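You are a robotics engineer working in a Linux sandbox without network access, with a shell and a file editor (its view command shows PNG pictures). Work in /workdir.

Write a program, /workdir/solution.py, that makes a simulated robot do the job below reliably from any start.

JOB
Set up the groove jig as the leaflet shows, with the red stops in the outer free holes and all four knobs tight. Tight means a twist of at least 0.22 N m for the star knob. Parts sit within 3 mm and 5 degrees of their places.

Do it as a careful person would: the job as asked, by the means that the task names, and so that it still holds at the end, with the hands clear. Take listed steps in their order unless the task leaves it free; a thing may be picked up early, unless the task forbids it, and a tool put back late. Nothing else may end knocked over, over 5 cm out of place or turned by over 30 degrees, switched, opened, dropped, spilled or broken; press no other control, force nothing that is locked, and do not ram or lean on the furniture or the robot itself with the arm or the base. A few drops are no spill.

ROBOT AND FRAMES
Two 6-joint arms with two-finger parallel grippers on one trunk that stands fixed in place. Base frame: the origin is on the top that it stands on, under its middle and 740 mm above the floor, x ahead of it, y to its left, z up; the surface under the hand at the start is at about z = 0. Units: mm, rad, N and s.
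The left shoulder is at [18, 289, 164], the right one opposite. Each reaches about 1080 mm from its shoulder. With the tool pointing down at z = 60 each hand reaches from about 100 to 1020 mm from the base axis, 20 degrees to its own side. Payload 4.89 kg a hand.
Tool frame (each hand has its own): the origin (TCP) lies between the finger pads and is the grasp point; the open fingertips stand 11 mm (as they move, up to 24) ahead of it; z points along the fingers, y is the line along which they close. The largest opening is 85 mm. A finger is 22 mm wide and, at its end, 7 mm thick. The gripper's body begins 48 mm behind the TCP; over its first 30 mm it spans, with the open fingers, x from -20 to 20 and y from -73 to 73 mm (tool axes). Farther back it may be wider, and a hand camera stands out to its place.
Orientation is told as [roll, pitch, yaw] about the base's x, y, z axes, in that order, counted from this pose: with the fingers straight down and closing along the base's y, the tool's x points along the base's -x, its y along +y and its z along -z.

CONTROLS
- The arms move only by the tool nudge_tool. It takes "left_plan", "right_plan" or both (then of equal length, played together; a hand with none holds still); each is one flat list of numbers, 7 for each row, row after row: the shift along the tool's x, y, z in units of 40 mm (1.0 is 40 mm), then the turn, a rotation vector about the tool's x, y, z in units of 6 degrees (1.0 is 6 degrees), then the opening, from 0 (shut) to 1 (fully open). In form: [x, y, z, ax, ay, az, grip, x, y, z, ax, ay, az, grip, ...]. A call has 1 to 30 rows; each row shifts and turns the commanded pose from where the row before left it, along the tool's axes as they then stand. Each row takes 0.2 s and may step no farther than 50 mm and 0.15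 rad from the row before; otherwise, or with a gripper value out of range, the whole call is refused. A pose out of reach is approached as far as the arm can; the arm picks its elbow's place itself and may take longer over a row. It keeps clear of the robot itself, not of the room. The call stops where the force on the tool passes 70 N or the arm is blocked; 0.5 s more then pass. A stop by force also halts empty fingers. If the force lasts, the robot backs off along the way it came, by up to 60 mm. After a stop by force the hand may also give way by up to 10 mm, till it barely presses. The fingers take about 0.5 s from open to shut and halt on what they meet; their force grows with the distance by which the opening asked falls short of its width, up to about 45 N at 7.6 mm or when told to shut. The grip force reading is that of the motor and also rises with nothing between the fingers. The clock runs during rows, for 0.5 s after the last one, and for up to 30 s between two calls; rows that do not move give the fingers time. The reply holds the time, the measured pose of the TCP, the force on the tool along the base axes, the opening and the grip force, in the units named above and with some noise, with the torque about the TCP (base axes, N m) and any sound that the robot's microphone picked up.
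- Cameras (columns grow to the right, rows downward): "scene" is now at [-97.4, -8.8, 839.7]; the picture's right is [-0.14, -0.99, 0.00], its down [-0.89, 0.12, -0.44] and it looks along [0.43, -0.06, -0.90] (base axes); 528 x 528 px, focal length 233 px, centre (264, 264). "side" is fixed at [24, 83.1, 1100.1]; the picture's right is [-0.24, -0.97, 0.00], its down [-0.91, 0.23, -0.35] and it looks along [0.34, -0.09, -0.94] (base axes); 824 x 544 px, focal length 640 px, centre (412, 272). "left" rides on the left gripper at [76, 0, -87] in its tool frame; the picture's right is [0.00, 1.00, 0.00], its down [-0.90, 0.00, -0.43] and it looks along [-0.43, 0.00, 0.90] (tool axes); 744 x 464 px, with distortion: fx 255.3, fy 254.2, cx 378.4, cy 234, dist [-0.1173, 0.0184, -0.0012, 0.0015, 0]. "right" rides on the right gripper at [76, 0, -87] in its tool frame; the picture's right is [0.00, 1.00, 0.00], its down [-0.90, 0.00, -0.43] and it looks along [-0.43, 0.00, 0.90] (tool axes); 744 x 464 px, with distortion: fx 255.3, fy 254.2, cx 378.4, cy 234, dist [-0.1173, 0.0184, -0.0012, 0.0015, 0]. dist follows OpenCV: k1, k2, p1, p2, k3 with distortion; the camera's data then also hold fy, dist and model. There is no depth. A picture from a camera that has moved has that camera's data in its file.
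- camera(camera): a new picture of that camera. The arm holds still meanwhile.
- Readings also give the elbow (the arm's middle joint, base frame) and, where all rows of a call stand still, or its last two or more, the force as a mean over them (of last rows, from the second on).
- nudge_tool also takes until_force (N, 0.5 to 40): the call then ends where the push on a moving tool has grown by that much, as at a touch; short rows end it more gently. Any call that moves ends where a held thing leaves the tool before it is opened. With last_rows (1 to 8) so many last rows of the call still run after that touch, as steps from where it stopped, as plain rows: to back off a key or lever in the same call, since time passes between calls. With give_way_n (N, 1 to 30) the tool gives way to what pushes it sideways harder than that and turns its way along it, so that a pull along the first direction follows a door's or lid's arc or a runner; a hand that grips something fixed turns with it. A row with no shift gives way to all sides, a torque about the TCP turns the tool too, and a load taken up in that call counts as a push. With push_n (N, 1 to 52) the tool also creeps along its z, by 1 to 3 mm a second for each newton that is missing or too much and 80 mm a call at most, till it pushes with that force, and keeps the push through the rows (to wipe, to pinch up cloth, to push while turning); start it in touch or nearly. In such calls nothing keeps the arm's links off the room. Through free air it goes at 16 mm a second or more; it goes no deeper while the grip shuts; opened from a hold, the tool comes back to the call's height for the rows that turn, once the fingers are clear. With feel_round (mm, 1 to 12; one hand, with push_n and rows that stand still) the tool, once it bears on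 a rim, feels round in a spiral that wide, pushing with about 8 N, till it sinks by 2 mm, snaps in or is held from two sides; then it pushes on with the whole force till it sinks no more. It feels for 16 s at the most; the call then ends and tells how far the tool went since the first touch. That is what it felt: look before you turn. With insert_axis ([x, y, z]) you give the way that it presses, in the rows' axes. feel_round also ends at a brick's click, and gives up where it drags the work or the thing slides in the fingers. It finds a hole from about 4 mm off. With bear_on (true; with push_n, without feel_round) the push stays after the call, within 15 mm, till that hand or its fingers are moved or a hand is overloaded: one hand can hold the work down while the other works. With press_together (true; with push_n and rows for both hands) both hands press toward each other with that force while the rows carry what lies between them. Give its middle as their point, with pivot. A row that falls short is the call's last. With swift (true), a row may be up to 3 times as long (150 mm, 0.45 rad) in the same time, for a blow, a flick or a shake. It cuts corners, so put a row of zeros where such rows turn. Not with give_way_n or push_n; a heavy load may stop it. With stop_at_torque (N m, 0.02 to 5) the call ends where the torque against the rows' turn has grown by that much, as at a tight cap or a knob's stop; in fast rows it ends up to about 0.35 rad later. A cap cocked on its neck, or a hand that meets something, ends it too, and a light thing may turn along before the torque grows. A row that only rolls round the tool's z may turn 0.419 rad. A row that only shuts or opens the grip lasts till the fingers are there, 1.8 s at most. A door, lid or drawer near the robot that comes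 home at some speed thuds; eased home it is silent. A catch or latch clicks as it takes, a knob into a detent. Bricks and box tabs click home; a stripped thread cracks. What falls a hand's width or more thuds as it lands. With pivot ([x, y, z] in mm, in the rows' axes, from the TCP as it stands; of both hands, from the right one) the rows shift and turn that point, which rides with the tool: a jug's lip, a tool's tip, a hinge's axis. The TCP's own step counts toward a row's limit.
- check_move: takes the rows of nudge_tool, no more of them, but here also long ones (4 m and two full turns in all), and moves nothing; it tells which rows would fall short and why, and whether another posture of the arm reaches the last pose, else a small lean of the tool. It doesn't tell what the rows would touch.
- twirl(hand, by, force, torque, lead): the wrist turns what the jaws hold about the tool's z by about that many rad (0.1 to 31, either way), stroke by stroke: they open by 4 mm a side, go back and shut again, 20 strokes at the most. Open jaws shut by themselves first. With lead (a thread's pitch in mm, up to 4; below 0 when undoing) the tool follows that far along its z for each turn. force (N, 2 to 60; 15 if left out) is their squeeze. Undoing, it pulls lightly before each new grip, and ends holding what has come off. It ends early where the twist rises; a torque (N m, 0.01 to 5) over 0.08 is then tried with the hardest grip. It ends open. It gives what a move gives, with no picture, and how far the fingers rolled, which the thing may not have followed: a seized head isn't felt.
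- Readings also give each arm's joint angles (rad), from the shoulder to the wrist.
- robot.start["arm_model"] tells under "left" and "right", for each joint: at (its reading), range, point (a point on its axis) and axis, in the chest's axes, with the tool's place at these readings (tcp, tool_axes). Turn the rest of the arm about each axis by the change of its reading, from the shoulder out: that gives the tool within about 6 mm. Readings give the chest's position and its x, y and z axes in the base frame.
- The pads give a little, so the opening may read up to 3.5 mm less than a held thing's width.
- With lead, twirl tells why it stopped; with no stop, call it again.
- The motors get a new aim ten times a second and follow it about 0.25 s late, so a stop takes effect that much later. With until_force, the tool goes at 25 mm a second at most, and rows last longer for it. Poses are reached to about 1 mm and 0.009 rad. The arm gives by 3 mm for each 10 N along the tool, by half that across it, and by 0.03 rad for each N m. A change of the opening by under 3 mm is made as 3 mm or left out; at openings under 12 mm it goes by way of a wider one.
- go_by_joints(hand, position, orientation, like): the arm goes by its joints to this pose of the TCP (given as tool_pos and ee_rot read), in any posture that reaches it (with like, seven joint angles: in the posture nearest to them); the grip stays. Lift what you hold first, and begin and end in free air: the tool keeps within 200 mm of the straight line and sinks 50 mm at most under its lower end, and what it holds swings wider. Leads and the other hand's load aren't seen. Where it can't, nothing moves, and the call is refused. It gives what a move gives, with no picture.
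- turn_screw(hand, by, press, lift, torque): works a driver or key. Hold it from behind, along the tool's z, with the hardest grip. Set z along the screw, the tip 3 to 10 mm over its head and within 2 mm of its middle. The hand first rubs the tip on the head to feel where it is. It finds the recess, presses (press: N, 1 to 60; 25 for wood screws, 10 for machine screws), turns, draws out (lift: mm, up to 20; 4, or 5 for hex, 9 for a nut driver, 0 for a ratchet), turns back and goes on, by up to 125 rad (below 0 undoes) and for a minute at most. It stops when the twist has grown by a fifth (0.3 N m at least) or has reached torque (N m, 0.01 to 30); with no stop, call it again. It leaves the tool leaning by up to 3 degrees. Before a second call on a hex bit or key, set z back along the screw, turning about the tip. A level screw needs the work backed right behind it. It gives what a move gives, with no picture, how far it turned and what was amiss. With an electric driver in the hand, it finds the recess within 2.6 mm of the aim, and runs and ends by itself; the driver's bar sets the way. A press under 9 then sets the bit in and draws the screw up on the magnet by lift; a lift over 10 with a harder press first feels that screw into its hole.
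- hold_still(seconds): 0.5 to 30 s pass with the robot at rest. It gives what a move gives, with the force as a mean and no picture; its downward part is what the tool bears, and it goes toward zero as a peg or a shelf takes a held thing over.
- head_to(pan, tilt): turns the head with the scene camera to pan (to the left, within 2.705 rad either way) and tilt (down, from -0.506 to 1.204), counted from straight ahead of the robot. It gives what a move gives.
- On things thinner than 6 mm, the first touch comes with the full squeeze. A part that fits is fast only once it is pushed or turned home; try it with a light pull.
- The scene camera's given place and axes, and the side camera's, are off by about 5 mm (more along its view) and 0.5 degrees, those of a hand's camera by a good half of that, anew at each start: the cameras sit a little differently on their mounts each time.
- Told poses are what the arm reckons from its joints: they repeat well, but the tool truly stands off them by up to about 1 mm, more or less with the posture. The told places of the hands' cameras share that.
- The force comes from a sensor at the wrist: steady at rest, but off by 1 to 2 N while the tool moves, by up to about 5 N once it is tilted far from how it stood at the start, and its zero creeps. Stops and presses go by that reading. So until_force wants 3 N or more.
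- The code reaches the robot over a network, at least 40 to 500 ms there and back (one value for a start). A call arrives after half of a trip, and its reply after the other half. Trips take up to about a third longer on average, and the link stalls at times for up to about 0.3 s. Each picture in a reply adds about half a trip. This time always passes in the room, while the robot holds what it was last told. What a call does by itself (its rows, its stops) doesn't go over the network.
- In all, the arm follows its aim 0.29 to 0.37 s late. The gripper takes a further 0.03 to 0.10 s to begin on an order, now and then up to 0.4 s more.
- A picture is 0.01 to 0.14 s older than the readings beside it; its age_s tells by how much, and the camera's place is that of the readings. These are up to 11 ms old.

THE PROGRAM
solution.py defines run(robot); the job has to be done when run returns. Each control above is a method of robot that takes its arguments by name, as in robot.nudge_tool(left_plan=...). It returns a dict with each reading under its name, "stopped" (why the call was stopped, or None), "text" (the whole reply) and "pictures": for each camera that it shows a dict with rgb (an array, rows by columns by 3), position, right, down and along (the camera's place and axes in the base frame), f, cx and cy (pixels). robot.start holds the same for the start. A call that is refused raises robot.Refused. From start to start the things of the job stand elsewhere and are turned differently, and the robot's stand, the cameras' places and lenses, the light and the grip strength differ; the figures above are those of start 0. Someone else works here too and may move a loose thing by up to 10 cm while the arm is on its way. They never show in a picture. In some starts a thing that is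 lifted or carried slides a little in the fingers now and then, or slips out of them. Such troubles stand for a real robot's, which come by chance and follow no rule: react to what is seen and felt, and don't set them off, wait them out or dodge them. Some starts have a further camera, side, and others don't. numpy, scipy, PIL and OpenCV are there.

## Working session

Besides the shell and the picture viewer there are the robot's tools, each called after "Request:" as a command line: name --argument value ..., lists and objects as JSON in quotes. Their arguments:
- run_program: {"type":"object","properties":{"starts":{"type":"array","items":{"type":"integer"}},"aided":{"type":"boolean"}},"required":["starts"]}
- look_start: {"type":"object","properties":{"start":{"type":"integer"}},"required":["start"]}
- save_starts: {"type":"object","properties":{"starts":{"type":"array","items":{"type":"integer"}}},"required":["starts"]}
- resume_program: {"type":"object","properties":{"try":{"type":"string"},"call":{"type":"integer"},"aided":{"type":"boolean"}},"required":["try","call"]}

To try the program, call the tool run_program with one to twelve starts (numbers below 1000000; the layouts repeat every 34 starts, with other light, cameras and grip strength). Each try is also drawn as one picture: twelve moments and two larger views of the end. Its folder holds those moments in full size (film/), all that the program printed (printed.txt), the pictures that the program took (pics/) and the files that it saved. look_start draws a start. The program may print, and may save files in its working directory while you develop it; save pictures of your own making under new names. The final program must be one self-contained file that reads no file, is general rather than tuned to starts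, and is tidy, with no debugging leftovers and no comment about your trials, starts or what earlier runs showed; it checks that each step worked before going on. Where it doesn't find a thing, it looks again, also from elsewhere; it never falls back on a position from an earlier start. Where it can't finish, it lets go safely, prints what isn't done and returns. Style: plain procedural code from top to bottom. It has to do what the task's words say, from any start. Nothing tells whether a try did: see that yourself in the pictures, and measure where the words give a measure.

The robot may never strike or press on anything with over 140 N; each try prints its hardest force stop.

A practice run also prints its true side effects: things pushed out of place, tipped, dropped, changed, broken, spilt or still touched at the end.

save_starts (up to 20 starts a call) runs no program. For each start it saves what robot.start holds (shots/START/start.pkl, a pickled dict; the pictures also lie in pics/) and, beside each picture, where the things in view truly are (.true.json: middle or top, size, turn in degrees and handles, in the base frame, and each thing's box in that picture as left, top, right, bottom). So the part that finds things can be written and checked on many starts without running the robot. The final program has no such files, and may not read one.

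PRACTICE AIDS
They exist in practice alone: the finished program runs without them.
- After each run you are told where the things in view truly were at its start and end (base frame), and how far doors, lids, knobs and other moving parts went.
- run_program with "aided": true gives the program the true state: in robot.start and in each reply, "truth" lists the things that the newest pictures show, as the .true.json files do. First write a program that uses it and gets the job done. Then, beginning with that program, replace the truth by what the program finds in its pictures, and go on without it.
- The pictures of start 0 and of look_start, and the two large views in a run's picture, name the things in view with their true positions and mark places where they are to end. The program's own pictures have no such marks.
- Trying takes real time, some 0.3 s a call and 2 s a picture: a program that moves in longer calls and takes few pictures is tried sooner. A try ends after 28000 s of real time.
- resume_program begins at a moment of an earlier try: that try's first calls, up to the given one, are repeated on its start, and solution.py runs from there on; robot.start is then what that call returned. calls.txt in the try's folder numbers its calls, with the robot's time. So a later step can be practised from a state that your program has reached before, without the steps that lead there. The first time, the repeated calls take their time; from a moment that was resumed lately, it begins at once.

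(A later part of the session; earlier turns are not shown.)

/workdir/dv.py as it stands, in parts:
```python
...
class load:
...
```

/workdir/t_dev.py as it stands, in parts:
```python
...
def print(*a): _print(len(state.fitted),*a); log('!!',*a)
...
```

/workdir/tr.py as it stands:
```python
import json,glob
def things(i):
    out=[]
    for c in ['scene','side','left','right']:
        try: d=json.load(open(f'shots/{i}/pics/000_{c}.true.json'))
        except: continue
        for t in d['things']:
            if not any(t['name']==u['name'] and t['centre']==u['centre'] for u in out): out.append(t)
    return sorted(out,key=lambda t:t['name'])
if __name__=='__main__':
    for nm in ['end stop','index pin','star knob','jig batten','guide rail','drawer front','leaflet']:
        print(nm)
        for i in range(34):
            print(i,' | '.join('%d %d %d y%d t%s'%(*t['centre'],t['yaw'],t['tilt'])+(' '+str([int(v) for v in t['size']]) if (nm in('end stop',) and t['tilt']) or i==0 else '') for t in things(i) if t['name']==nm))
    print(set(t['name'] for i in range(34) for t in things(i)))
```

```bash
cd /workdir && cat src/i_handle.py; cat t_dev.py t_grp.py t_drop.py
```

```text
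# ---------------------------------------------------------------- picking up and setting down

def relocate(thing, views):
    """Find a loose part again in new pictures; forget it where it is no longer thereabouts."""
    kind = thing.kind
    pose, share, count = settle(views, kind, thing.pose, screens_for(thing))
    images = [likeness(view, kind) for view in views]
    agreement = colour_match(blocked_views(views, kind, thing), images, kind, pose[None])[1][0]
    found = Thing(kind, pose, share) if count >= 20 and agreement > 0.55 else None
    if found is None or share < 0.75:
        afresh = detect(views, kind, middle(kind, thing.pose), 220, thing)
        found = afresh if afresh and (found is None or afresh.share > share + 0.03) else found
    if found is None or found.share < LEAST_SHARE[kind]:
        state.loose.remove(thing)
    else:
        thing.pose, thing.share = found.pose, found.share


def nearest_alike(kind, pose, wanted):
    """The same part, named so that its frame is closest to the wanted one."""
    count = {"pin": 360, "knob": 6}.get(kind, 2)
    spins = np.zeros((count, 6))
    spins[:, 5] = np.arange(count) * 2 * np.pi / count
    poses = pose @ changes(spins)
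    return poses[np.einsum("ij,nij->n", wanted[:3, :3], poses[:, :3, :3]).argmax()]


def holds(hand):
    width = state.held[hand].width
    return width - 5 < measured_opening(hand) < width + 4


def check_hold(hand):
    if not holds(hand):
        raise Setback(f"the {state.held[hand].kind} slipped out of the {hand} hand")


def wrench(hand):
    return np.r_[state.reply[hand + "_wrist_force"], state.reply[hand + "_wrist_torque"]]


def close_on(hand, thing, tool, width):
    """Move in from near by and shut the fingers on the part. Returns whether it is held."""
    back, opening = state.aim[hand], state.grip[hand]
    stopped = move_straight(hand, tool, step=4, until_force=10)
    if not stopped and width - 5 < set_grip(hand, 0) < width + 4:
        log('  grasp', measured_opening(hand), (measured_pose(hand) - tool)[:3, 3].round(1), state.reply[hand + '_wrist_force'])
        state.held[hand], thing.width = thing, width
        thing.in_hand = inverse(measured_pose(hand)) @ thing.pose
        thing.in_hand[1, 3] -= middle(thing.kind, thing.in_hand)[1]
        return True
    log('  NO GRASP', stopped, measured_opening(hand), (measured_pose(hand) - tool)[:3, 3].round(1))
    set_grip(hand, opening)
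    move_straight(hand, back, step=10)
    return False


def twirl(hand, direction):
    """Turn the knob between the fingers till the wrist feels a reason to stop. Returns that and the turn."""
    rolled = 0.0
    for _ in range(5):
        state.reply = state.robot.twirl(hand=hand, by=31.0 * direction, force=20.0, lead=THREAD_PITCH * direction,
                                        torque=KNOB_TORQUE * (1 if direction > 0 else 2))
        state.aim[hand], state.grip[hand] = measured_pose(hand), measured_opening(hand)
        rolled += abs(state.reply["fingers rolled"])
        log('  twirl', state.reply["stopped"], state.reply["fingers rolled"], state.aim[hand][:3, 3].round(1))
        if state.reply["stopped"]:
            break
    return state.reply["stopped"] or "", rolled


def lift(hand, height):
    """Raise the held part; where something holds it down, let it go."""
    held = state.held[hand]
    stopped = move_straight(hand, shift(z=height) @ state.aim[hand], step=5, until_force=25)
    check_hold(hand)
    if stopped and "force" in stopped:
        put_down(hand)
        raise Setback(f"the {held.kind} is caught on something")


def pick_up(pick):
    """Go to the part, look at it once more, grasp it and lift it."""
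    hand, thing, planned = pick.hand, pick.thing, pick.thing.pose
    set_grip(hand, pick.width + 2 * pick.gap)
    if not travel(hand, shift(z=PICK_RISE) @ planned @ pick.grasp):
        state.failed.append((hand, planned @ pick.grasp, 1.5))
        raise Setback(f"the {hand} hand found no way to the {thing.kind}")
    views = two_views(hand)
    state.search_at = middle(thing.kind, planned)
    relocate(thing, views)
    refresh(views)
    thing.pose = nearest_alike(thing.kind, thing.pose, planned)
    tool = thing.pose @ pick.grasp
    log('pick', thing.kind, hand, planned[:3, 3].round(), round(thing.share, 2), (thing.pose - planned)[:3, 3].round(1), round(angle_between(thing.pose, planned), 3), 'tilt', round(float(tilt(tool)), 2), 'cost', round(pick.cost, 2))
    if thing not in state.loose or distance(thing.pose, planned) > 8 or angle_between(thing.pose, planned) > 0.15 or (
            hand_room(tool[None], pick.width, pick.gap, room_boxes() + bench_boxes(thing))[0] < 0):
        state.failed.append((hand, planned @ pick.grasp, 0.3))
        raise Setback(f"the {thing.kind} does not lie as it was thought to")
    move_straight(hand, shift(z=PICK_RISE - 8) @ tool)
    if not close_on(hand, thing, tool, pick.width):
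        state.failed.append((hand, tool, 0.7))
        raise Setback(f"the {hand} hand got no grip on the {thing.kind}")
    state.loose.remove(thing)
    spot = apply(inverse(state.plate), thing.pose[:3, 3])[:2]
    if thing.kind == "knob" and np.linalg.norm(spot - STUDS, axis=1).min() < 5:
        twirl(hand, -1)
        set_grip(hand, 0)
    lift(hand, PICK_RISE)


def measure_held(hand, view, doubt=False):
    """Find how the held part lies in the fingers: it may have slid or tipped between the pads."""
    held = state.held[hand]

    def fit(start, reaches=(8, 5, 3, 2.5)):
        def place(values, _=None):
            return view.tool @ nudged(np.eye(4), values) @ start

        spread = (2, 1, 2, 0.01, 0.04, 0.03 if held.kind == "knob" else 0.01)
        values, share, count = fit_edges([view], held.kind, place, spread, reaches)
        return share * (count >= 15), nudged(np.eye(4), values) @ start

    def merit(found):
        slide = found[1] @ inverse(held.in_hand)
        return found[0] - 0.012 * distance(slide, np.eye(4)) - 0.6 * angle_between(slide, np.eye(4))

    fits = [fit(held.in_hand)]
    if fits[0][0] < (0.85 if doubt else 0.45):
        slid = [fit(shift(x, 0, z) @ turn(y=pitch) @ held.in_hand)
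                for x, z, pitch in product((0, -4, 4, -9, 9), (0, -4, 4), (0, -0.1, 0.1))]
        fits += [fit(in_hand, (3, 2.5)) for _, in_hand in sorted(slid, key=merit)[-5:]]
    share, in_hand = max(fits, key=lambda found: merit(found) + 0.13 * (found is fits[0]))
    d = in_hand @ inverse(held.in_hand); log('  held', round(share, 2), round(fits[0][0], 2), d[:3, 3].round(2), Rotation.from_matrix(d[:3, :3]).as_rotvec().round(3))
    if share > 0.4:
        held.in_hand = in_hand


def plate_seen(view):
    """Where this picture shows the plate, which takes out the arm's small error in this posture."""
    held = state.held[view.hand]
    screens = leaflet_boxes() + [thing_box(thing.kind, thing.pose, 2) for thing in state.loose + state.fitted]
    if held:
        screens.append(thing_box(held.kind, view.tool @ held.in_hand, 2))
    pose, share, count = fit_pose([view], "plate", state.plate, (0.7, 0.7, 0.4, 0, 0, 0.002), (3, 2.5, 2), screens)
    log('  plate', round(share, 2), count, (pose - state.plate)[:3, 3].round(2), round(1e3 * (yaw_of(pose) - yaw_of(state.plate)), 1))
    return pose if count >= 20 and share > 0.5 else state.plate


def carry_to(hand, places, hover):
    """Carry the held part to above the one of the places that suits the arm best. Returns its index."""
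    held = state.held[hand]
    tools = places @ inverse(held.in_hand)
    costs = (placing_costs(hand, held.kind, tools, measured_opening(hand)) + 2 * tilt(tools) ** 2
             + 0.05 * np.abs(wrist_roll(hand, tools) - wrist_roll(hand, state.aim[hand]))
             + np.linalg.norm(tools[:, :3, 3] - state.aim[hand][:3, 3], axis=1) / 400)
    for index in np.argsort(costs)[:3]:
        for height in (hover + 25, hover + 6):
            arrived = np.isfinite(costs[index]) and travel(hand, shift(z=height) @ tools[index])
            check_hold(hand)
            if arrived:
                return index
    raise Setback(f"the {hand} hand found no way with the {held.kind}")


def let_go(hand):
    set_grip(hand, measured_opening(hand) + 2 * RELEASE_GAP + 2)
    state.held[hand] = None
    move_straight(hand, shift(z=PICK_RISE) @ state.aim[hand], step=12)


def put_down(hand):
    """Lower the held part till it touches and let it go; where it is lost, that is the place to look first."""
    held = state.held[hand]
    if holds(hand):
        move_straight(hand, shift(z=-state.aim[hand][2, 3]) @ state.aim[hand], step=2, until_force=5)
    held.pose = measured_pose(hand) @ held.in_hand
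    state.search_at = middle(held.kind, held.pose)
    if holds(hand):
        flat = rested(held.kind, held.pose)
        log('  put down', middle(held.kind, held.pose).round(1), flat is not None)
        held.pose = held.pose if flat is None else flat
        state.loose.append(held)
    let_go(hand)


def put_aside(hand, rests):
    """Set the held part down on the bench at one of these poses."""
    rest = rests[carry_to(hand, rests, 0)]
    measure_held(hand, take_view(hand))
    move_straight(hand, shift(z=14) @ rest @ inverse(state.held[hand].in_hand), step=5, until_force=8)
    put_down(hand)


def drag(plan):
    """Press the fingertips on the part and slide it over the bench."""
    hand, thing = plan.hand, plan.thing
    set_grip(hand, 0)
    state.failed.append((hand, plan.tool, 0.3))
    if not travel(hand, shift(z=PICK_RISE) @ plan.tool):
        raise Setback(f"the {hand} hand found no way to the {thing.kind}")
    log('drag', thing.kind, hand, plan.tool[:3, 3].round(), plan.way[:3, 3].round(), round(float(tilt(plan.tool)), 2))
    if move_straight(hand, shift(z=-6) @ plan.tool, step=2.5, until_force=6):
        move_straight(hand, shift(z=-5) @ state.aim[hand])
        move_straight(hand, plan.way @ state.aim[hand], step=3, until_force=25)
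        log('  dragged', wrench(hand), (measured_pose(hand) - plan.tool)[:3, 3].round(1))
        thing.pose = shift(*(measured_pose(hand) - plan.tool)[:2, 3]) @ thing.pose
    move_straight(hand, shift(z=PICK_RISE) @ state.aim[hand], step=12)
    state.search_at = middle(thing.kind, thing.pose)
    relocate(thing, two_views(hand))


def hand_over(giver, take, meetings):
    """Pass the held part to the other hand, which takes it by another grasp."""
    held, taker = state.held[giver], take.hand
    measure_held(giver, take_view(giver))
    set_grip(taker, take.width + 24)
    for meeting in meetings[:4]:
        arrived = travel(giver, meeting @ inverse(held.in_hand))
        check_hold(giver)
        if arrived and travel(taker, meeting @ take.grasp @ shift(z=-PICK_RISE)):
            break
    else:
        raise Setback("the hands found no way to meet")
    measure_held(giver, take_view(giver))
    held.pose = measured_pose(giver) @ held.in_hand
    pose, share, count = fit_pose([take_view(taker)], held.kind, held.pose, (2, 2, 2, 0.02, 0.02, 0.02))
    log('  offered', round(share, 2), count, (pose - held.pose)[:3, 3].round(1), round(angle_between(pose, held.pose), 3))
    if share > 0.5 and count >= 20:
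        held.pose = pose
    width = held.width
    move_straight(taker, held.pose @ take.grasp @ shift(z=8 - PICK_RISE))
    if not close_on(taker, held, held.pose @ take.grasp, take.width):
        raise Setback(f"the {taker} hand could not take the {held.kind} over")
    set_grip(giver, width + 24)
    state.held[giver] = None
    move_straight(giver, state.aim[giver] @ shift(z=-PICK_RISE - 15), step=12)
    check_hold(taker)


def empty_hands():
    """Put down whatever a hand still holds: on a free spot, or else where it is."""
    for hand in HANDS:
        if held := state.held[hand]:
            try:
                check_hold(hand)
                held.pose = measured_pose(hand) @ held.in_hand
                put_aside(hand, free_rests(held)[:200])
            except Setback:
                put_down(hand)


# ---------------------------------------------------------------- fitting a part to the jig

def hole_offset(view, kind, pegs):
    """How far the holes in the fitted parts of this kind stand aside from these points, on average."""
    held = state.held[view.hand]
    offsets, weights = [], []
    for part in [thing for thing in state.fitted if thing.kind == kind]:
        screens = screens_for(part) + [thing_box(held.kind, view.tool @ held.in_hand, 2)]
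        pose, share, count = fit_pose([view], kind, part.pose, (2, 2, 0.2, 0, 0, 0.01), screens=screens)
        if share > 0.6 and count >= 20:
            part.pose = pose
        holes = (apply(part.pose, [(x, 0, 0) for x in HOLES[kind]])[:, None] - pegs).reshape(-1, 3) * (1, 1, 0)
        offsets.append(holes[np.linalg.norm(holes, axis=1).argmin()])
        weights.append(count + 1)
    log('  holes', weights, np.round(offsets, 1)[:, :2].tolist())
    return np.average(offsets, 0, weights)


def line_up(hand, place, attempt):
    """Bring the held part just over its place by sight.

    One picture tells least about the part's distance from the camera and a pin's lean, so later attempts vary that.
    Returns the tool's pose when the part is seated, and by how much it has to stand aside to enter.
    """
    held = state.held[hand]
    unsure = np.cross((0, 1, 0), held.in_hand[:3, 2]) if held.kind == "pin" else unit(CAMERA_AT)
    for _ in range(4):
        view = take_view(hand)
        check_hold(hand)
        measure_held(hand, view, doubt=attempt > 0)
        seat, aside = plate_seen(view) @ place, np.zeros(3)
        if held.kind == "pin":
            aside = hole_offset(view, "front", seat[:3, 3])
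        elif held.kind == "stop":
            seat = shift(*hole_offset(view, "rail", apply(seat, [(-PEG_PITCH, 0, 0), (PEG_PITCH, 0, 0)]))) @ seat
        tool = seat @ inverse(shift(*NEARER[attempt] * unsure) @ held.in_hand)
        askew = tilt(tool) > 0.06 or np.linalg.norm(apply(held.in_hand, (0, 0, KNOB_HUB))[:2]) > 2
        if (held.kind == "knob" and askew) or hand_room(
                tool[None], measured_opening(hand), 0, room_boxes() + bench_boxes())[0] < -1:
            raise Setback(f"the {held.kind} has slid in the fingers")
        hover = shift(*aside + HOVER[held.kind] * UP) @ tool
        move_straight(hand, hover, step=5, until_force=15)
        if distance(view.tool, hover) < 9 and angle_between(view.tool, hover) < 0.02:
            break
    return tool, aside


def lower(hand, pose):
    """Go slowly down to the pose, circling a little if the part catches. Returns whether it is free there."""
    before = wrench(hand)
    circling = [shift(x, y) @ pose for x, y in circle(1.5, 10)]
    for poses in (straight(state.aim[hand], pose, 2.5, 0.01), circling):
        stopped = follow(hand, [*poses, pose, pose, pose], until_force=25)
        push = wrench(hand) - before
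        log('  lower', stopped and stopped[:20], (measured_pose(hand) - pose)[:3, 3].round(1), push.round(2))
        if not stopped and push[2] < 3.5 and np.linalg.norm(push[3:5]) < 0.22:
            return True
        if stopped:
            break
    return False


def push_home(hand, tool, aside):
    """Lower the held part through its entry down to its seat. Returns whether it got there."""
    kind = state.held[hand].kind
    entered = shift(z=ENTRY[kind] - 5.5) @ tool
    if not lower(hand, shift(*aside) @ entered):
        return False
    if kind == "pin":
        move_straight(hand, shift(z=-5) @ entered, step=2.5)
        if not lower(hand, shift(z=4) @ tool):
            return False
    elif kind != "stop":
        move_straight(hand, shift(z=4) @ tool, step=4, until_force=20)
    stopped = move_straight(hand, shift(z=-7) @ tool, step=1.5, until_force=10)
    log('  seat', stopped and stopped[:20], (measured_pose(hand) - tool)[:3, 3].round(1), wrench(hand))
    return bool(stopped) and measured_pose(hand)[2, 3] - tool[2, 3] < 3.5


def stud_holds(hand):
    """Whether the stud has gone into the held knob's hub, so that it pushes back from both sides."""
    here, pushes = state.aim[hand], []
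    for side in (3, -3, 0):
        move_straight(hand, here @ shift(y=side), step=1.5)
        pushes.append(wrench(hand)[:3] @ here[:3, 1])
    log('  sides', np.round(pushes, 1), wrench(hand)[:3])
    return pushes[1] - pushes[0] > 7


def set_on_stud(hand, tool):
    """Lower the held knob onto the stud; where it lands on its rim, circle under a light push till it drops on."""
    stopped = move_straight(hand, shift(z=1) @ tool, step=1.2, until_force=5)
    log('  stud', stopped and stopped[:20], (measured_pose(hand) - tool)[:3, 3].round(1), wrench(hand))
    if not stopped:
        return False
    if stud_holds(hand):
        return True
    pressed = shift(z=-3.5) @ state.aim[hand]
    follow(hand, [pressed, *(shift(x, y) @ pressed for x, y in circle(2, 14)), pressed], until_force=35)
    log('  circled', (measured_pose(hand) - tool)[:3, 3].round(1), wrench(hand))
    move_straight(hand, measured_pose(hand))
    return stud_holds(hand)


def screw_on(hand):
    """Run the knob down its stud and tighten it."""
    why, rolled = twirl(hand, 1)
    if "torque asked for" not in why or rolled * THREAD_PITCH / (2 * np.pi) < 4.5:
        set_grip(hand, SIZE["knob"][0] + 2 * RELEASE_GAP)
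        let_go(hand)
        raise Misfit("the knob did not run down its stud")


def seat_error(views, thing, place):
    """How far the pictures show the part's ends from their place; None where they don't show the part."""
    kind, pose = thing.kind, plate_seen(views[-1]) @ place
    if kind in HOLES:
        spread = (2, 2, 4, 0.02, 0.02, 0.01)
        guesses = [pose] + [pose @ shift(z=4.5) @ turn(y=end * 11 / SIZE[kind][0]) for end in (-1, 1)]
    else:
        spread = (1, 1, 4, 0, 0, 0.2)
        guesses = [pose @ turn(z=k * np.pi / 12) for k in range(4 if kind == "knob" else 1)]
    fits = [fit_pose(views, kind, guess, spread, screens=screens_for()) for guess in guesses]
    thing.pose, share, count = max(fits, key=lambda fit: fit[1] + 0.03 * (fit is fits[0]))
    ends = [(x * SIZE[kind][0] / 2 * (kind in HOLES), 0, 0) for x in (-1, 1)]
    miss = np.linalg.norm(apply(thing.pose, ends) - apply(pose, ends), axis=1)
    log('  seated', round(share, 2), count, (thing.pose - pose)[:3, 3].round(2), miss.round(1), kind == 'stop' and (peg_match(views, thing.pose), peg_match(views, thing.pose @ resting_poses(kind)[2])))
    if share < max(LEAST_SHARE[kind], 0.6) or count < 15:
        return None
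    if kind == "stop" and peg_match(views, thing.pose @ resting_poses(kind)[2]) > peg_match(views, thing.pose) + 0.1:
        return PEG_LENGTH
    return miss.max()


def confirm(hand, thing, place):
    """Check by sight that the part sits in its place, from farther off if need be."""
    state.search_at = (state.plate @ place)[:3, 3]
    error = seat_error(two_views(hand), thing, place)
    if error is None and go_over(hand, state.search_at, 200):
        error = seat_error(two_views(hand), thing, place)
    if error is None or error > 2.8:
        raise Misfit(f"the {thing.kind} does not sit in its place")
    thing.pose = flat_pose(*thing.pose[:2, 3], place[2, 3], yaw_of(thing.pose))
    state.fitted.append(thing)


def insert(hand, place):
    """Fit the held part at its place on the plate, let it go and check it."""
    held, places = state.held[hand], alike(state.held[hand].kind, place)
    place = places[carry_to(hand, state.plate @ places, HOVER[held.kind])]
    for attempt in range(len(NEARER)):
        tool, aside = line_up(hand, place, attempt)
        if set_on_stud(hand, tool) if held.kind == "knob" else push_home(hand, tool, aside):
            break
        check_hold(hand)
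        lift(hand, HOVER[held.kind] + tool[2, 3] - state.aim[hand][2, 3])
    else:
        raise Misfit(f"the {held.kind} does not go in")
    if held.kind == "knob":
        screw_on(hand)
        dev_torque(hand)
    elif held.kind == "rail":
        # Both rails bear on the same side of their studs, so that they are as far apart as a stop's pegs.
        move_straight(hand, shift(*-4 * state.plate[:3, 0]) @ state.aim[hand], step=1)
        log('  snug', (measured_pose(hand) - tool)[:3, 3].round(1), wrench(hand))
    let_go(hand)
    confirm(hand, held, place)

import pickle,os,json,time,traceback
TRUTH=[None]; DATA=[]; CALLS=[0]; LOG=[]
_tv=take_view
NV=[0]
def flush():
    if DATA: pickle.dump(DATA,open('d_%03d.pkl'%((NV[0]-1)//20),'wb'))
def take_view(h):
    v=_tv(h); DATA.append((getattr(state,'tag',''),h,v.picture,{k:x for k,x in state.reply.items() if k!='pictures'},pickle.dumps(frozen()))); DATA[-1][3]['truth']=TRUTH[0]; log('  [view %d]'%NV[0]); NV[0]+=1
    if NV[0]%20==0: flush(); DATA.clear()
    if NV[0]==VIEW_CAP: raise Failure('dev cap')
    return v
VIEW_CAP=420
def log(*a):
    s=' '.join(map(str,a))
    if s.startswith('  [view') and LOG: LOG[-1]+=' '+s.strip()
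    else: LOG.append(s)
_print=print
def print(*a): _print(len(state.fitted),*a); log('!!',*a)
def show(): log(' '.join('%s(%.0f,%.0f,%.0f|%.2f|%.2f)'%(t.kind[0],*middle(t.kind,t.pose),t.pose[2,2],t.share) for t in state.loose))
class Counting:
    def __init__(s,r): s.r=r; s.Refused=r.Refused; s.start=r.start
    def __getattr__(s,n):
        f=getattr(s.r,n)
        def g(*a,**k):
            CALLS[0]+=1; r=f(*a,**k)
            st=r.get('stopped')
            if n=='camera': TRUTH[0]=r.get('truth')
            if st and 'as much as was asked' not in st and n!='twirl': log('  STOP',CALLS[0],st[:150])
            snd=[l for l in r.get('text','').split('\n') if 'sound' in l or 'heard' in l]
            if snd: log('  SOUND',CALLS[0],snd)
            return r
        return g
def frozen():
    s={k:v for k,v in vars(state).items() if k not in('robot','reply','shapes','grasps')}
    s['loose']=[vars(t) for t in state.loose]; s['fitted']=[vars(t) for t in state.fitted]; s['held']={h:t and vars(t) for h,t in state.held.items()}
    return s
def thaw(s):
    vars(state).update(s); state.loose=[Thing(**t) for t in s['loose']]; state.fitted=[Thing(**t) for t in s['fitted']]; state.held={h:t and Thing(**t) for h,t in s['held'].items()}
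def checkpoint(name):
    pickle.dump((CALLS[0],frozen(),{k:x for k,x in state.reply.items() if k!='pictures'}),open('cp_%03d.pkl'%CALLS[0],'wb')); log('#',CALLS[0],name,'t=%.0f'%state.reply['time_s'],'real=%.0f'%(time.time()-T0))
    open('log.txt','w').write('\n'.join(LOG)+'\n')
_do_step,_survey,_begin,_run,_steps,_search=do_step,survey,begin,run,job_steps,search
def search(kind,n): log('SEARCH',kind,n); _search(kind,n); show()
def do_step(kind,place):
    if SKIP[0]>0: SKIP[0]-=1; return
    checkpoint(kind); state.tag=kind; _do_step(kind,place)
def survey():
    if state.plate is None: _survey(); show()
SKIP=[0]
def begin(robot):
    _begin(robot); state.robot=Counting(robot)
    if robot.start.get('time_s',9)>=1:
        CALLS[0],s,rep=pickle.load(open(open('/workdir/resume.txt').read().strip(),'rb')); thaw(s); SKIP[0]=len(state.fitted)
        state.reply=rep; state.reply=robot.hold_still(seconds=0.5)
        for h in HANDS: retrack(h)
def dev_torque(h):
    if sum(t.kind=='knob' for t in state.fitted)!=1: return
    set_grip(h,0); T=state.aim[h]; out=[]
    for a in (0,.02,.04,.06,.08,.1,.13,.16):
        follow(h,[T@turn(z=a)]*3); out.append('%.3f:%.2f'%(angle_between(T,measured_pose(h)),wrench(h)[5]))
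        if abs(wrench(h)[5])>.42: break
    log('  torque',measured_opening(h),' '.join(out))
def run(robot):
    global T0
    T0=time.time(); np.set_printoptions(suppress=True)
    try: _run(robot)
    except Exception: log(traceback.format_exc()); _print(traceback.format_exc()[-500:])
    finally:
        checkpoint('end'); flush()
DROP_GROUPS=[('pin','knob'),('knob','stop'),('batten','front','pin','stop'),('pin','rail','stop')]; DROPS={}

import random
RND=random.Random(); KINDS=RND.choice(DROP_GROUPS); ARM=[0]; DONE=set()
_follow,_carry,_ds=follow,carry_to,do_step
def carry_to(hand,places,hover):
    n=len(state.fitted); ARM[0]=state.held[hand].kind in KINDS and hover>0 and sum(k[0]==n for k in DONE)<DROPS.get(state.held[hand].kind,1)
    try: return _carry(hand,places,hover)
    finally: ARM[0]=0
def follow(hand,poses,**o):
    t=state.held[hand]
    if ARM[0] and t and len(poses)>4:
        ARM[0]=0; DONE.add((len(state.fitted),len(DONE))); i=int(len(poses)*RND.uniform(0.25,1)); i=min(max(i,1),len(poses)-2)
        if i>26: _follow(hand,poses[:i-20]); poses=poses[i-20:]; i=20
        rows=rows_for(hand,poses[:i+2])
        for k in (i,i+1): rows[7*k+6]=(t.width+25)/85
        state.reply=state.robot.nudge_tool(**{hand+'_plan':rows}); state.aim[hand]=measured_pose(hand)
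        log('DROP',t.kind,middle(t.kind,poses[i]@t.in_hand).round(),'plate',state.plate[:2,3].round())
        _follow(hand,[state.aim[hand]@shift(z=-25)]); set_grip(hand,0); return 'dropped'
    return _follow(hand,poses,**o)
def do_step(kind,place):
    order=list(NEEDED)
    if order.index(kind)>max(order.index(k) for k in KINDS): raise Failure('end of test')
    _ds(kind,place)
```

```bash
cd /workdir && ls; ls -d */ | head; cat lg.py dv.py mv.py tp.py ed.py
```

```text
__pycache__
base.py
d1.py
d2.py
d3.py
dv.py
e1.py
e2.py
ed.py
ev_held.py
ev_pick.py
ev_survey.py
geo.py
hl.py
hv.py
kin.py
leafmap.py
lg.py
lib.py
lk.py
mk.sh
mkset.py
mont.py
mv.py
old
pics
plates.json
rails.py
resume.txt
runs
shots
sim.py
solution.py
src
start0
t_dev.py
t_drop.py
t_grp.py
t_knob.py
t_look.py
tp.py
tr.py
truth.json
v.py
__pycache__/
old/
pics/
runs/
shots/
src/
start0/
import sys,re,glob
# lg.py 021_213 from_pattern [n] [drop regex]
L=open(glob.glob('runs/%s/log.txt'%sys.argv[1].replace('_','*'))[0]).read().split('\n')
i=next(k for k,l in enumerate(L) if re.search(sys.argv[2],l)); n=int(sys.argv[3]) if len(sys.argv)>3 else 30
skip=sys.argv[4] if len(sys.argv)>4 else '^  plate|^  twirl|SOUND|NO WAY.*(dropped|left the)'
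out=[]
for l in L[i:]:
    vs=re.findall(r'\[view (\d+)\]',l); l=re.sub(r' ?\[view \d+\]','',l)
    if re.search(skip,l): l=''
    if re.match(r'\w\(',l): l=l.split(' ')[-1]
    l=re.sub(r'(?<=\d)\.(?=[ \]])','',re.sub(r'\s+',' ',l)).replace('[ ','[').replace('Trying again: the ','').replace('; the commanded pose is now the measured one','')
    l=re.sub(r'stopped in row (\d+) \(\w+ hand\): the force on the tool changed.*?tool got',r'force@\1',l)
    if l: out.append(l[:130])
    if vs and out: out[-1]+=' v'+vs[0]+('-'+vs[-1] if len(vs)>1 else '')
print('\n'.join(out[:n]))
import pickle,glob,json,os,cv2,numpy as np,re
import lib
from lib import *
PL=json.load(open('/workdir/plates.json'))
GR={k:make_grasps(k) for k in NEEDED}
def setup():
    state.shoulder = {h: np.array([60,-420*SIDE[h],164.]) for h in HANDS}
    state.grip = {h: 85. for h in HANDS}; state.held = {h: None for h in HANDS}
    state.mount = {h: np.eye(4) for h in HANDS}
    state.bench_colours={h:[] for h in HANDS}
    state.plate = state.leaflet = None; state.loose, state.fitted = [], []
    state.shapes=make_shapes(); state.grasps=GR; state.failed=[]
    state.random = np.random.default_rng(0)
def views(d):
    setup(); out=[]
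    for tag,h,pic,rep in pickle.load(open(d+'/data.pkl','rb')):
        state.reply=rep; v=make_view(h,pic); v.tag=tag; v.reply=rep; out.append(v)
    return out
def sets(): return sorted((os.path.dirname(f) for f in glob.glob('/workdir/runs/*/data.pkl')),key=lambda d:(num(d)%34,num(d)))
def num(d): return int(d.split('start')[-1])
def sheet(ims,cols,name='a',sc=1):
    ims=[cv2.resize(i,None,fx=sc,fy=sc,interpolation=cv2.INTER_AREA if sc<1 else cv2.INTER_CUBIC) if sc!=1 else i for i in ims]
    H=max(i.shape[0] for i in ims);W=max(i.shape[1] for i in ims)
    ims=[cv2.copyMakeBorder(i,0,H-i.shape[0],0,W-i.shape[1],0) for i in ims]
    while len(ims)%cols: ims.append(np.zeros_like(ims[0]))
    cv2.imwrite('/workdir/pics/'+name+'.png',np.vstack([np.hstack(ims[k:k+cols]) for k in range(0,len(ims),cols)]))
def bgr(v): return v.picture['rgb'][:,:,::-1].copy()

def draw(v,kind,pose,im=None,sc=1,col=(0,255,0),screens=()):
    if im is None: im=cv2.resize(bgr(v),None,fx=sc,fy=sc,interpolation=cv2.INTER_CUBIC)
    p,t=seen_edges(v,kind,pose,screens)
    for u,w,_ in project(v,apply(pose,p)):
        cv2.circle(im,(int(((u+.5)*sc-.5)*16),int(((w+.5)*sc-.5)*16)),16,col,-1,cv2.LINE_AA,4)
    return im
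def crop(v,kind,pose,sc=3,half=60,draw_it=True):
    im=draw(v,kind,pose,sc=sc) if draw_it else cv2.resize(bgr(v),None,fx=sc,fy=sc,interpolation=cv2.INTER_CUBIC)
    u,w,_=project(v,middle(kind,pose))
    return cv2.getRectSubPix(im,(2*half*sc,2*half*sc),(float(np.clip(u,0,743))*sc,float(np.clip(w,0,463))*sc))
import tr
KN={'end stop':'stop','index pin':'pin','star knob':'knob','jig batten':'batten','guide rail':'rail','drawer front':'front'}
def truth(n):
    os.chdir('/workdir'); out=[]
    for t in tr.things(n%34):
        if t['name'] in KN:
            k=KN[t['name']]; out.append((k,np.array(t['centre']),t))
    return out
def calibrated(d):
    V=views(d); P=shift(*PL[str(num(d)%34)]); state.plate=P
    lf=[t for t in tr.things(num(d)%34) if t['name']=='leaflet'][0]
    state.leaflet=flat_pose(*lf['centre'][:2],0,np.radians(lf['yaw']+90))
    for h in HANDS:
        vs=[v for v in V if v.hand==h and v.tag=='cal']
        def place(x,v): return v.told@inverse(nudged(np.eye(4),x))@inverse(v.told)@P@flat_pose(x[6],x[7],0,x[8])
        x,sh,n=fit_edges(vs,'plate',place,[3,3,5,.01,.01,.01,1,1,.002],(12,10,6,4,2.5,2.5))
        assert sh>.8
        state.mount[h]=nudged(np.eye(4),x)
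    return V
def load2(d):
    setup(); thaw(pickle.load(open(d+'/state.pkl','rb'))); out=[]
    for tag,h,pic,rep in pickle.load(open(d+'/data2.pkl','rb')):
        state.reply=rep; v=make_view(h,pic); v.tag=tag; v.reply=rep; out.append(v)
    return out
def sets2(run='011'): return sorted(glob.glob('/workdir/runs/%s_start*'%run),key=num)

def thaw(s):
    T=lambda t: Thing(**(t if isinstance(t,dict) else vars(t)))
    vars(state).update(s); state.loose=[T(t) for t in s['loose']]; state.fitted=[T(t) for t in s['fitted']]; state.held={h:t and T(t) for h,t in s['held'].items()}
lib.log=print
class load:
    def __init__(s,d): s.d=d; s.c={}; s.n=len(glob.glob(d+'/d_*.pkl'))
    def chunk(s,k):
        if k not in s.c:
            if len(s.c)>2: s.c.clear()
            s.c[k]=pickle.load(open(s.d+'/d_%03d.pkl'%k,'rb'))
        return s.c[k]
    def __len__(s): return 20*(s.n-1)+len(s.chunk(s.n-1))
    def __getitem__(s,i):
        if isinstance(i,slice): return [s[k] for k in range(*i.indices(len(s)))]
        return s.chunk(i//20)[i%20]
_D={}; _B={}
def at(run,i):
    """view i of a t_dev run, with the state as it was then"""
    d=glob.glob('/workdir/runs/%s'%run)[0]
    if d not in _D: _D.clear(); _D[d]=load(d)
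    if d not in _B:
        setup()
        for tag,h,pic,rep,st in _D[d][:13]:
            thaw({k:v for k,v in pickle.loads(st).items() if k!='bench_colours'}); state.reply=rep; make_view(h,pic)
        _B[d]=state.bench_colours
    tag,h,pic,rep,st=_D[d][i]; setup(); thaw(pickle.loads(st)); state.reply=rep
    state.bench_colours={h:list(x) for h,x in _B[d].items()}
    return make_view(h,pic)
def marked(run,i,sc=1,all=True):
    v=at(run,i); im=cv2.resize(bgr(v),None,fx=sc,fy=sc,interpolation=cv2.INTER_CUBIC)
    for t in (state.loose+state.fitted)*all: draw(v,t.kind,t.pose,im,sc)
    t=state.held[v.hand]
    if t and all: draw(v,t.kind,v.tool@t.in_hand,im,sc,(0,255,255))
    cv2.putText(im,'%s %d'%(run[-3:],i),(5,20),0,.6,(0,255,255),2); return im
import sys
from dv import *
# mv.py cols scale marks run:i ...
sheet([marked('*'.join(a.split(':')[0].split('_')),int(a.split(':')[1]),float(sys.argv[2]),int(sys.argv[3])) for a in sys.argv[4:]],int(sys.argv[1]))
# tp.py run kindname from to : truth of a kind per view, when it changes
import sys
from dv import *
d=glob.glob('runs/'+sys.argv[1].replace('_','*'))[0]; D=load(d); name=sys.argv[2]; last=[]
for i in range(int(sys.argv[3]),min(int(sys.argv[4]),len(D))):
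    T=D[i][3]['truth'] or []
    for t in T:
        if name in t['name']:
            key=[t.get('centre') or t.get('top'),t.get('size'),t.get('yaw')]
            c=np.array(key[0],float)
            if not any(np.abs(c-l).max()<1.5 for l in last[-3:]): print(i,{k:v for k,v in t.items() if k not in('name','box','boxes')}); last.append(c)
def sub(f,a,b,cnt=1):
    s=open(f).read(); assert s.count(a)>=1,(f,a); open(f,'w').write(s.replace(a,b,cnt))
def between(f,a,b,new):
    s=open(f).read(); i=s.index(a); j=s.index(b,i) if b else len(s); open(f,'w').write(s[:i]+new+s[j:])
```

```bash
cd /workdir && ls runs | tail -14; df -h . | tail -1; grep -n "DROP\|^#\|!!" runs/030*387/log.txt | sed 's/\[view [0-9]*\]//g' | cut -c1-140 | head -50; grep -n "DROP\|^#\|!!" runs/030*398/log.txt | sed 's/\[view [0-9]*\]//g'| cut -c1-140 | tail -12
```

```text
029_start384
029_start386
030_start385
030_start387
030_start388
030_start390
030_start391
030_start392
030_start394
030_start398
030_start399
030_start400
030_start404
030_start406
/dev/vda        252G   12G   70G  15% /
3:# 53 batten t=66 real=179  
14:# 83 batten t=139 real=233  
25:# 112 front t=179 real=268  
36:# 142 pin t=225 real=307  
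39:DROP pin [ 391. -169.   93.] plate [396. -76.]
41:!! Trying again: the pin slipped out of the right hand.
57:# 207 pin t=329 real=436  
60:DROP pin [ 395. -228.   96.] plate [396. -76.]
62:!! Trying again: the pin slipped out of the right hand.
68:!! Trying again: the pin slipped out of the right hand.
84:# 298 rail t=473 real=597  
88:!! Trying again: the rail slipped out of the left hand.
102:# 357 rail t=554 real=667  
114:# 386 knob t=596 real=702  
117:DROP knob [ 443. -232.  112.] plate [396. -76.]
119:!! Trying again: the knob slipped out of the right hand.
135:# 463 knob t=866 real=904  
139:DROP knob [ 492. -380.  243.] plate [396. -76.]
141:!! Trying again: the knob slipped out of the right hand.
149:!! Trying again: the right hand got no grip on the knob.  
170:# 630 knob t=1245 real=1201
182:DROP knob [ 422. -181.  154.] plate [396. -76.]
184:!! Trying again: the knob slipped out of the left hand.
283:!! Trying again: no way was found to take hold of a knob.
341:!! Stopped: dev cap. Not fitted: knob, knob, stop, stop.
342:# 1837 end t=3740 real=4062
140:DROP knob [330. -71.  88.] plate [396.  24.]
142:!! Trying again: the knob slipped out of the right hand.
150:!! Trying again: the knob does not lie as it was thought to.
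158:!! Trying again: the knob does not lie as it was thought to.
166:!! Trying again: the knob does not lie as it was thought to.
197:# 816 knob t=1879 real=1838
216:DROP knob [ 462. -160.   97.] plate [396.  24.]
218:!! Trying again: the knob slipped out of the right hand.
256:!! Trying again: the knob does not lie as it was thought to.
276:# 1264 knob t=2955 real=2784
315:!! Stopped: no knob was found. Not fitted: knob, stop, stop.
316:# 1531 end t=3517 real=3267
```

```bash
cd /workdir && python3 lg.py 030_387 "^# 630" 60; echo ------; python3 lg.py 030_398 "^# 816" 125 '^  plate|^  twirl|SOUND|NO WAY.*(dropped|left the)|^  next'
```

```text
# 630 knob t=1245 real=1201
SEARCH knob 4 v118-121
k(567,-502,16|-0.00|0.75)
drag knob right [567 -502 56] [-18 -24 0] 0.0
 dragged [-2.4 -1.7 15.6 -0.23 -0.16 -0.06] [-17 -25.7 1.5] v122-125
pick knob right [444 -282 24] 0.86 [-0.4 -1 0 ] 0.0 tilt 0.0 cost 4.2
 grasp 32.8 [0.1 -0.8 0.3] [0.8, 0.3, 1.4] v126
 held 0.77 0.77 [0.07 0.16 0.09] [-0 -0.006 0.001] v127
 held 0.71 0.71 [-0.87 -0.17 -1.5 ] [0.001 0 -0.002] v128
 offered 0.67 8 [0.1 0.1 0.7] 0.001
 grasp 34.4 [0.4 1 0.5] [1.0, 4.6, -2.4]
DROP knob [422 -181 154] plate [396 -76]
!! knob slipped out of the left hand.
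SEARCH knob 4 v129-130
 next [410 44 46] 154.7 v131-132
 next [290 -396 10] 125.9 v133-134
 next [90 -277 10] 102.4 v135-136
 next [570 -516 10] 90.8
k(553,-521,16|0.00|0.78)
SEARCH knob 36 v137-140
 next [410 -36 46] 164.6 v141-142
 next [330 -236 57] 113.6 v143-144
 next [291 -596 10] 93.7 v145-146
 next [170 -357 10] 76.0 v147-148
 next [490 84 28] 65.8 v149-150
 next [10 -317 10] 56.9 v151-152
 next [10 -517 10] 52.8 v153-154
 next [691 -596 10] 49.4 v155-156
 next [369 324 10] 44.2 v157-160
 next [10 3 10] 31.6 v161-162
 next [330 84 57] 24.7 v163-164
 next [690 -356 10] 21.7 v165-166
 next [689 404 10] 18.9 v167-168
 next [129 483 10] 14.5 v169-170
 next [10 -437 10] 12.5
 next [9 403 10] 11.8 v171-172
 next [10 -37 10] 10.1 v173-174
 next [130 -437 10] 8.6 v175-176
 next [450 84 57] 7.6 v177-178
 next [330 84 57] 6.9 v179-180
 next [50 -357 10] 6.4 v181-182
 next [249 524 10] 5.9 v183-184
 next [49 483 10] 5.1 v185-186
 next [89 363 10] 4.8 v187-188
 next [10 -437 10] 4.4
 next [10 3 10] 4.2 v189-190
 next [130 -437 10] 3.8 v191-192
 next [609 524 10] 3.5 v193-194
 next [450 84 57] 3.0 v195-196
 next [330 84 57] 2.7 v197-200
 next [9 403 10] 2.5 v201-202
 next [50 -357 10] 2.4 v203-204
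 next [129 403 10] 2.3 v205-206
 next [10 -477 10] 2.1 v207-208
 next [49 483 10] 1.8 v209-210
 next [570 -516 10] 1.8
k(553,-521,16|0.00|0.78)
drag knob right [553 -521 56] [30 0 0] 0.0
 dragged [-4 0 14.1 -0.08 0.16 -0.04] [30.5 -0.7 -0.3] v211-212
SEARCH knob 4 v213-214
------
# 816 knob t=1879 real=1838
SEARCH knob 4 v176-177 v178-179 v180-181 v182-183
s(547,-236,30|1.00|0.88) v184-185
pick knob right [509 -498 -0] 0.93 [-0.2 0.3 -0 ] 0.001 tilt 0.35 cost 0.57
 grasp 32.5 [1 0.3 0.7] [-0.5, 0.4, 0.2] v186
 held 0.81 0.81 [-0.69 -0.06 0.24] [0.001 0.002 -0.005]
 put down [491.1 -437 11.8] True
SEARCH knob 4 v187-190 v191-192 v193-194 v195-196
k(491,-437,12|1.00|0.93) v197-198
pick knob right [491 -437 0] 0.91 [-0.9 0.4 -0 ] 0.002 tilt 0.0 cost 0.36
 grasp 31.9 [0.5 0.5 0.3] [-0.8, 0.4, 0.4]
DROP knob [462 -160 97] plate [396 24]
!! knob slipped out of the right hand.
SEARCH knob 36 v199-202 v203-206 v207-208 v209-210 v211-212 v213-214 v215-216 v217-218 v219-220 v221-222 v223-226 v227-228 v229-230
 NO WAY left [-75 335 85] False v231-232 v233-234 v235-238 v239-240 v241-242 v243-244 v245-246 v247-248 v249-250 v251-252 v253-254 v255-256 v257-258 v259-260 v261-262 v263-266
k(511,-105,14|1.00|0.57) v267-268
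pick knob right [511 -105 2] 0.57 [0 0 0] 0.0 tilt 0.05 cost 5.66
!! knob does not lie as it was thought to.
SEARCH knob 4 v269-272 v273-274 v275-276 v277-278
k(465,-194,12|1.00|0.90) v279-280
pick knob right [465 -194 0] 0.87 [0.2 0 -0 ] 0.001 tilt 0.0 cost 0.27
 grasp 31.9 [0.4 -0.1 -0.1] [-0.4, -0.1, 0.1] v281
 held 0.84 0.84 [-0.31 0.24 0.23] [-0 -0.009 0 ] v282
 held 0.8 0.8 [-0.05 -0.44 0.34] [0.001 -0.005 -0.001]
 stud stopped in row 11 (r [0.4 -0.1 7.1] [0.3 -0.4 0.6 0.07 -0.02 0 ]
 sides [-10.3 11.4 0.7] [-0.2 0.7 0.1] v283-284
 seated 0.78 77 [-0.07 0.06 0.3 ] [0.3 0.3] False
# 1264 knob t=2955 real=2784
SEARCH knob 36 v285-286 v287-288 v289-290 v291-292 v293-294 v295-296 v297-298 v299-300 v301-302 v303-304 v305-306 v307-308 v309-310 v311-312 v313-314 v315-318 v319-320 v321-324 v325-326 v327-328 v329-330 v331-334 v335-336 v337-338 v339-340 v341-342 v343-344 v345-346 v347-348 v349-350 v351-352 v353-354
s(547,-236,30|1.00|0.88)
!! Stopped: no knob was found. Not fitted: knob, stop, stop.
# 1531 end t=3517 real=3267
```

```bash
cd /workdir && python3 mv.py 2 1 1 030_387:129 030_387:138 030_398:265 030_398:268 && echo ok
```

```text
ok
```

View /workdir/pics/a.png

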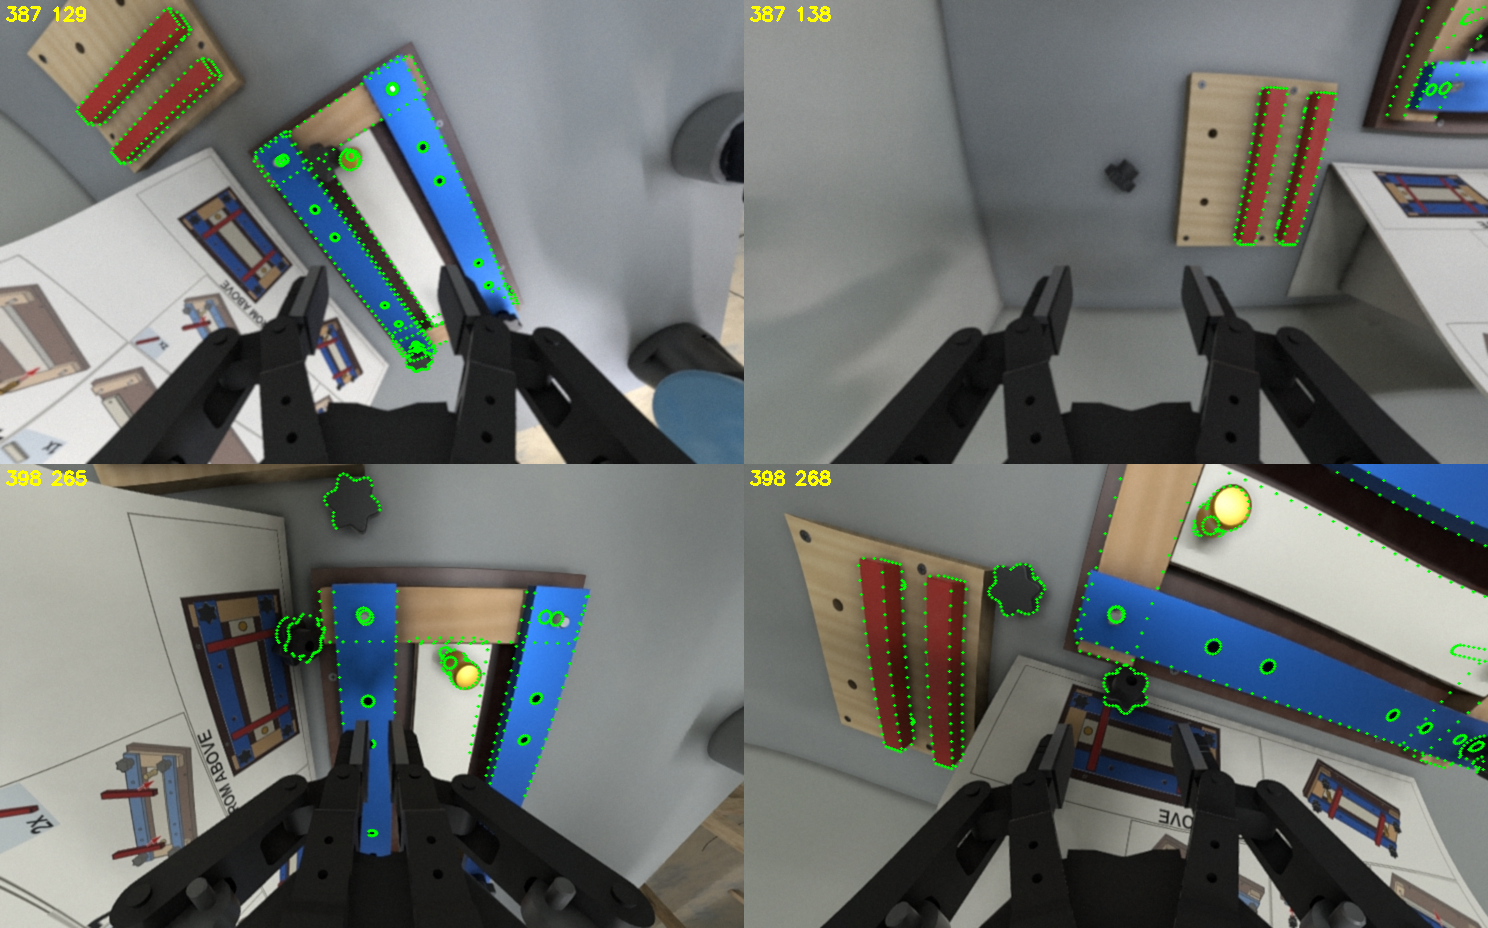

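```bash
cd /workdir && cat > /tmp/k1.py <<'E'
import sys,glob
from dv import *
# list the (run, view) pairs in which a knob lies in a non-resting way
for d in sorted(glob.glob('runs/02[359]_*')+glob.glob('runs/030_*')):
    if not glob.glob(d+'/d_*.pkl'): continue
    D=load(d); seen={}
    for i in range(len(D)):
        for t in D[i][3].get('truth') or []:
            if 'knob' in t['name']:
                c=np.array(t['centre']); k=tuple((c/3).round())
                if min(abs(c[2]-z) for z in (12,59,34))>1.2: seen.setdefault(k,[t,[]])[1].append(i)
    for t,v in seen.values():
        if len(v)>=3 and t['centre'][2]<64: print(d[5:],t['centre'],t['size'],t.get('yaw'),len(v),v[:1],v[-1:])
E
PYTHONPATH=. python3 /tmp/k1.py
```

```text
Traceback (most recent call last):
  File "/tmp/k1.py", line 2, in <module>
    from dv import *
  File "/workdir/dv.py", line 1, in <module>
    import pickle,glob,json,os,cv2,numpy as np,re
ModuleNotFoundError: No module named 'cv2'
```

```bash
cd /workdir && echo "PP=$PYTHONPATH"; which python3; cp /tmp/k1.py k1.py; python3 k1.py
```

```text
/bin/python3
023_start276 [502.0, 223.0, 15.0] [36.0, 33.0, 24.0] -38.0 16 [63] [78]
025_start343 [284.0, -76.0, 63.0] [36.0, 33.0, 24.0] -174.0 52 [92] [143]
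025_start368 [228.0, 127.0, 20.0] [36.0, 33.0, 24.0] 108.0 109 [96] [204]
025_start368 [216.0, 122.0, 16.0] [36.0, 33.0, 24.0] 89.0 4 [205] [208]
030_start385 [371.0, 3.0, 48.0] [36.0, 33.0, 24.0] 103.0 6 [99] [104]
030_start385 [419.0, -351.0, 16.0] [36.0, 33.0, 24.0] 142.0 15 [114] [128]
030_start387 [553.0, -521.0, 16.0] [36.0, 33.0, 24.0] 48.0 85 [126] [210]
030_start387 [417.0, -204.0, 52.0] [36.0, 33.0, 24.0] 27.0 291 [129] [419]
030_start387 [583.0, -522.0, 16.0] [36.0, 33.0, 24.0] 47.0 86 [211] [296]
030_start387 [613.0, -523.0, 16.0] [36.0, 33.0, 24.0] 47.0 123 [297] [419]
030_start388 [425.0, 7.0, 48.0] [36.0, 33.0, 24.0] 175.0 6 [76] [81]
030_start388 [365.0, -279.0, 16.0] [36.0, 33.0, 24.0] -45.0 13 [110] [122]
030_start390 [314.0, -42.0, 48.0] [36.0, 33.0, 24.0] 78.0 6 [73] [78]
030_start394 [391.0, -91.0, 49.0] [36.0, 33.0, 24.0] 100.0 6 [61] [66]
030_start394 [358.0, -192.0, 16.0] [36.0, 33.0, 24.0] 36.0 28 [68] [95]
030_start394 [-160.0, -333.0, -724.0] [36.0, 33.0, 24.0] 146.0 60 [118] [177]
030_start398 [509.0, -104.0, 23.0] [36.0, 33.0, 24.0] 114.0 54 [79] [132]
030_start398 [333.0, -81.0, 62.0] [36.0, 33.0, 24.0] 1.0 52 [109] [160]
030_start398 [509.0, -104.0, 21.0] [36.0, 33.0, 24.0] 116.0 222 [133] [354]
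030_start399 [460.0, -175.0, 15.0] [36.0, 33.0, 24.0] 24.0 6 [102] [107]
030_start399 [230.0, -122.0, 15.0] [36.0, 33.0, 24.0] -100.0 24 [120] [143]
030_start399 [376.0, -224.0, 16.0] [36.0, 33.0, 24.0] 29.0 4 [129] [132]
030_start400 [339.0, -99.0, 62.0] [36.0, 33.0, 24.0] -13.0 6 [95] [100]
030_start400 [385.0, -300.0, 15.0] [36.0, 33.0, 24.0] 69.0 6 [128] [133]
```

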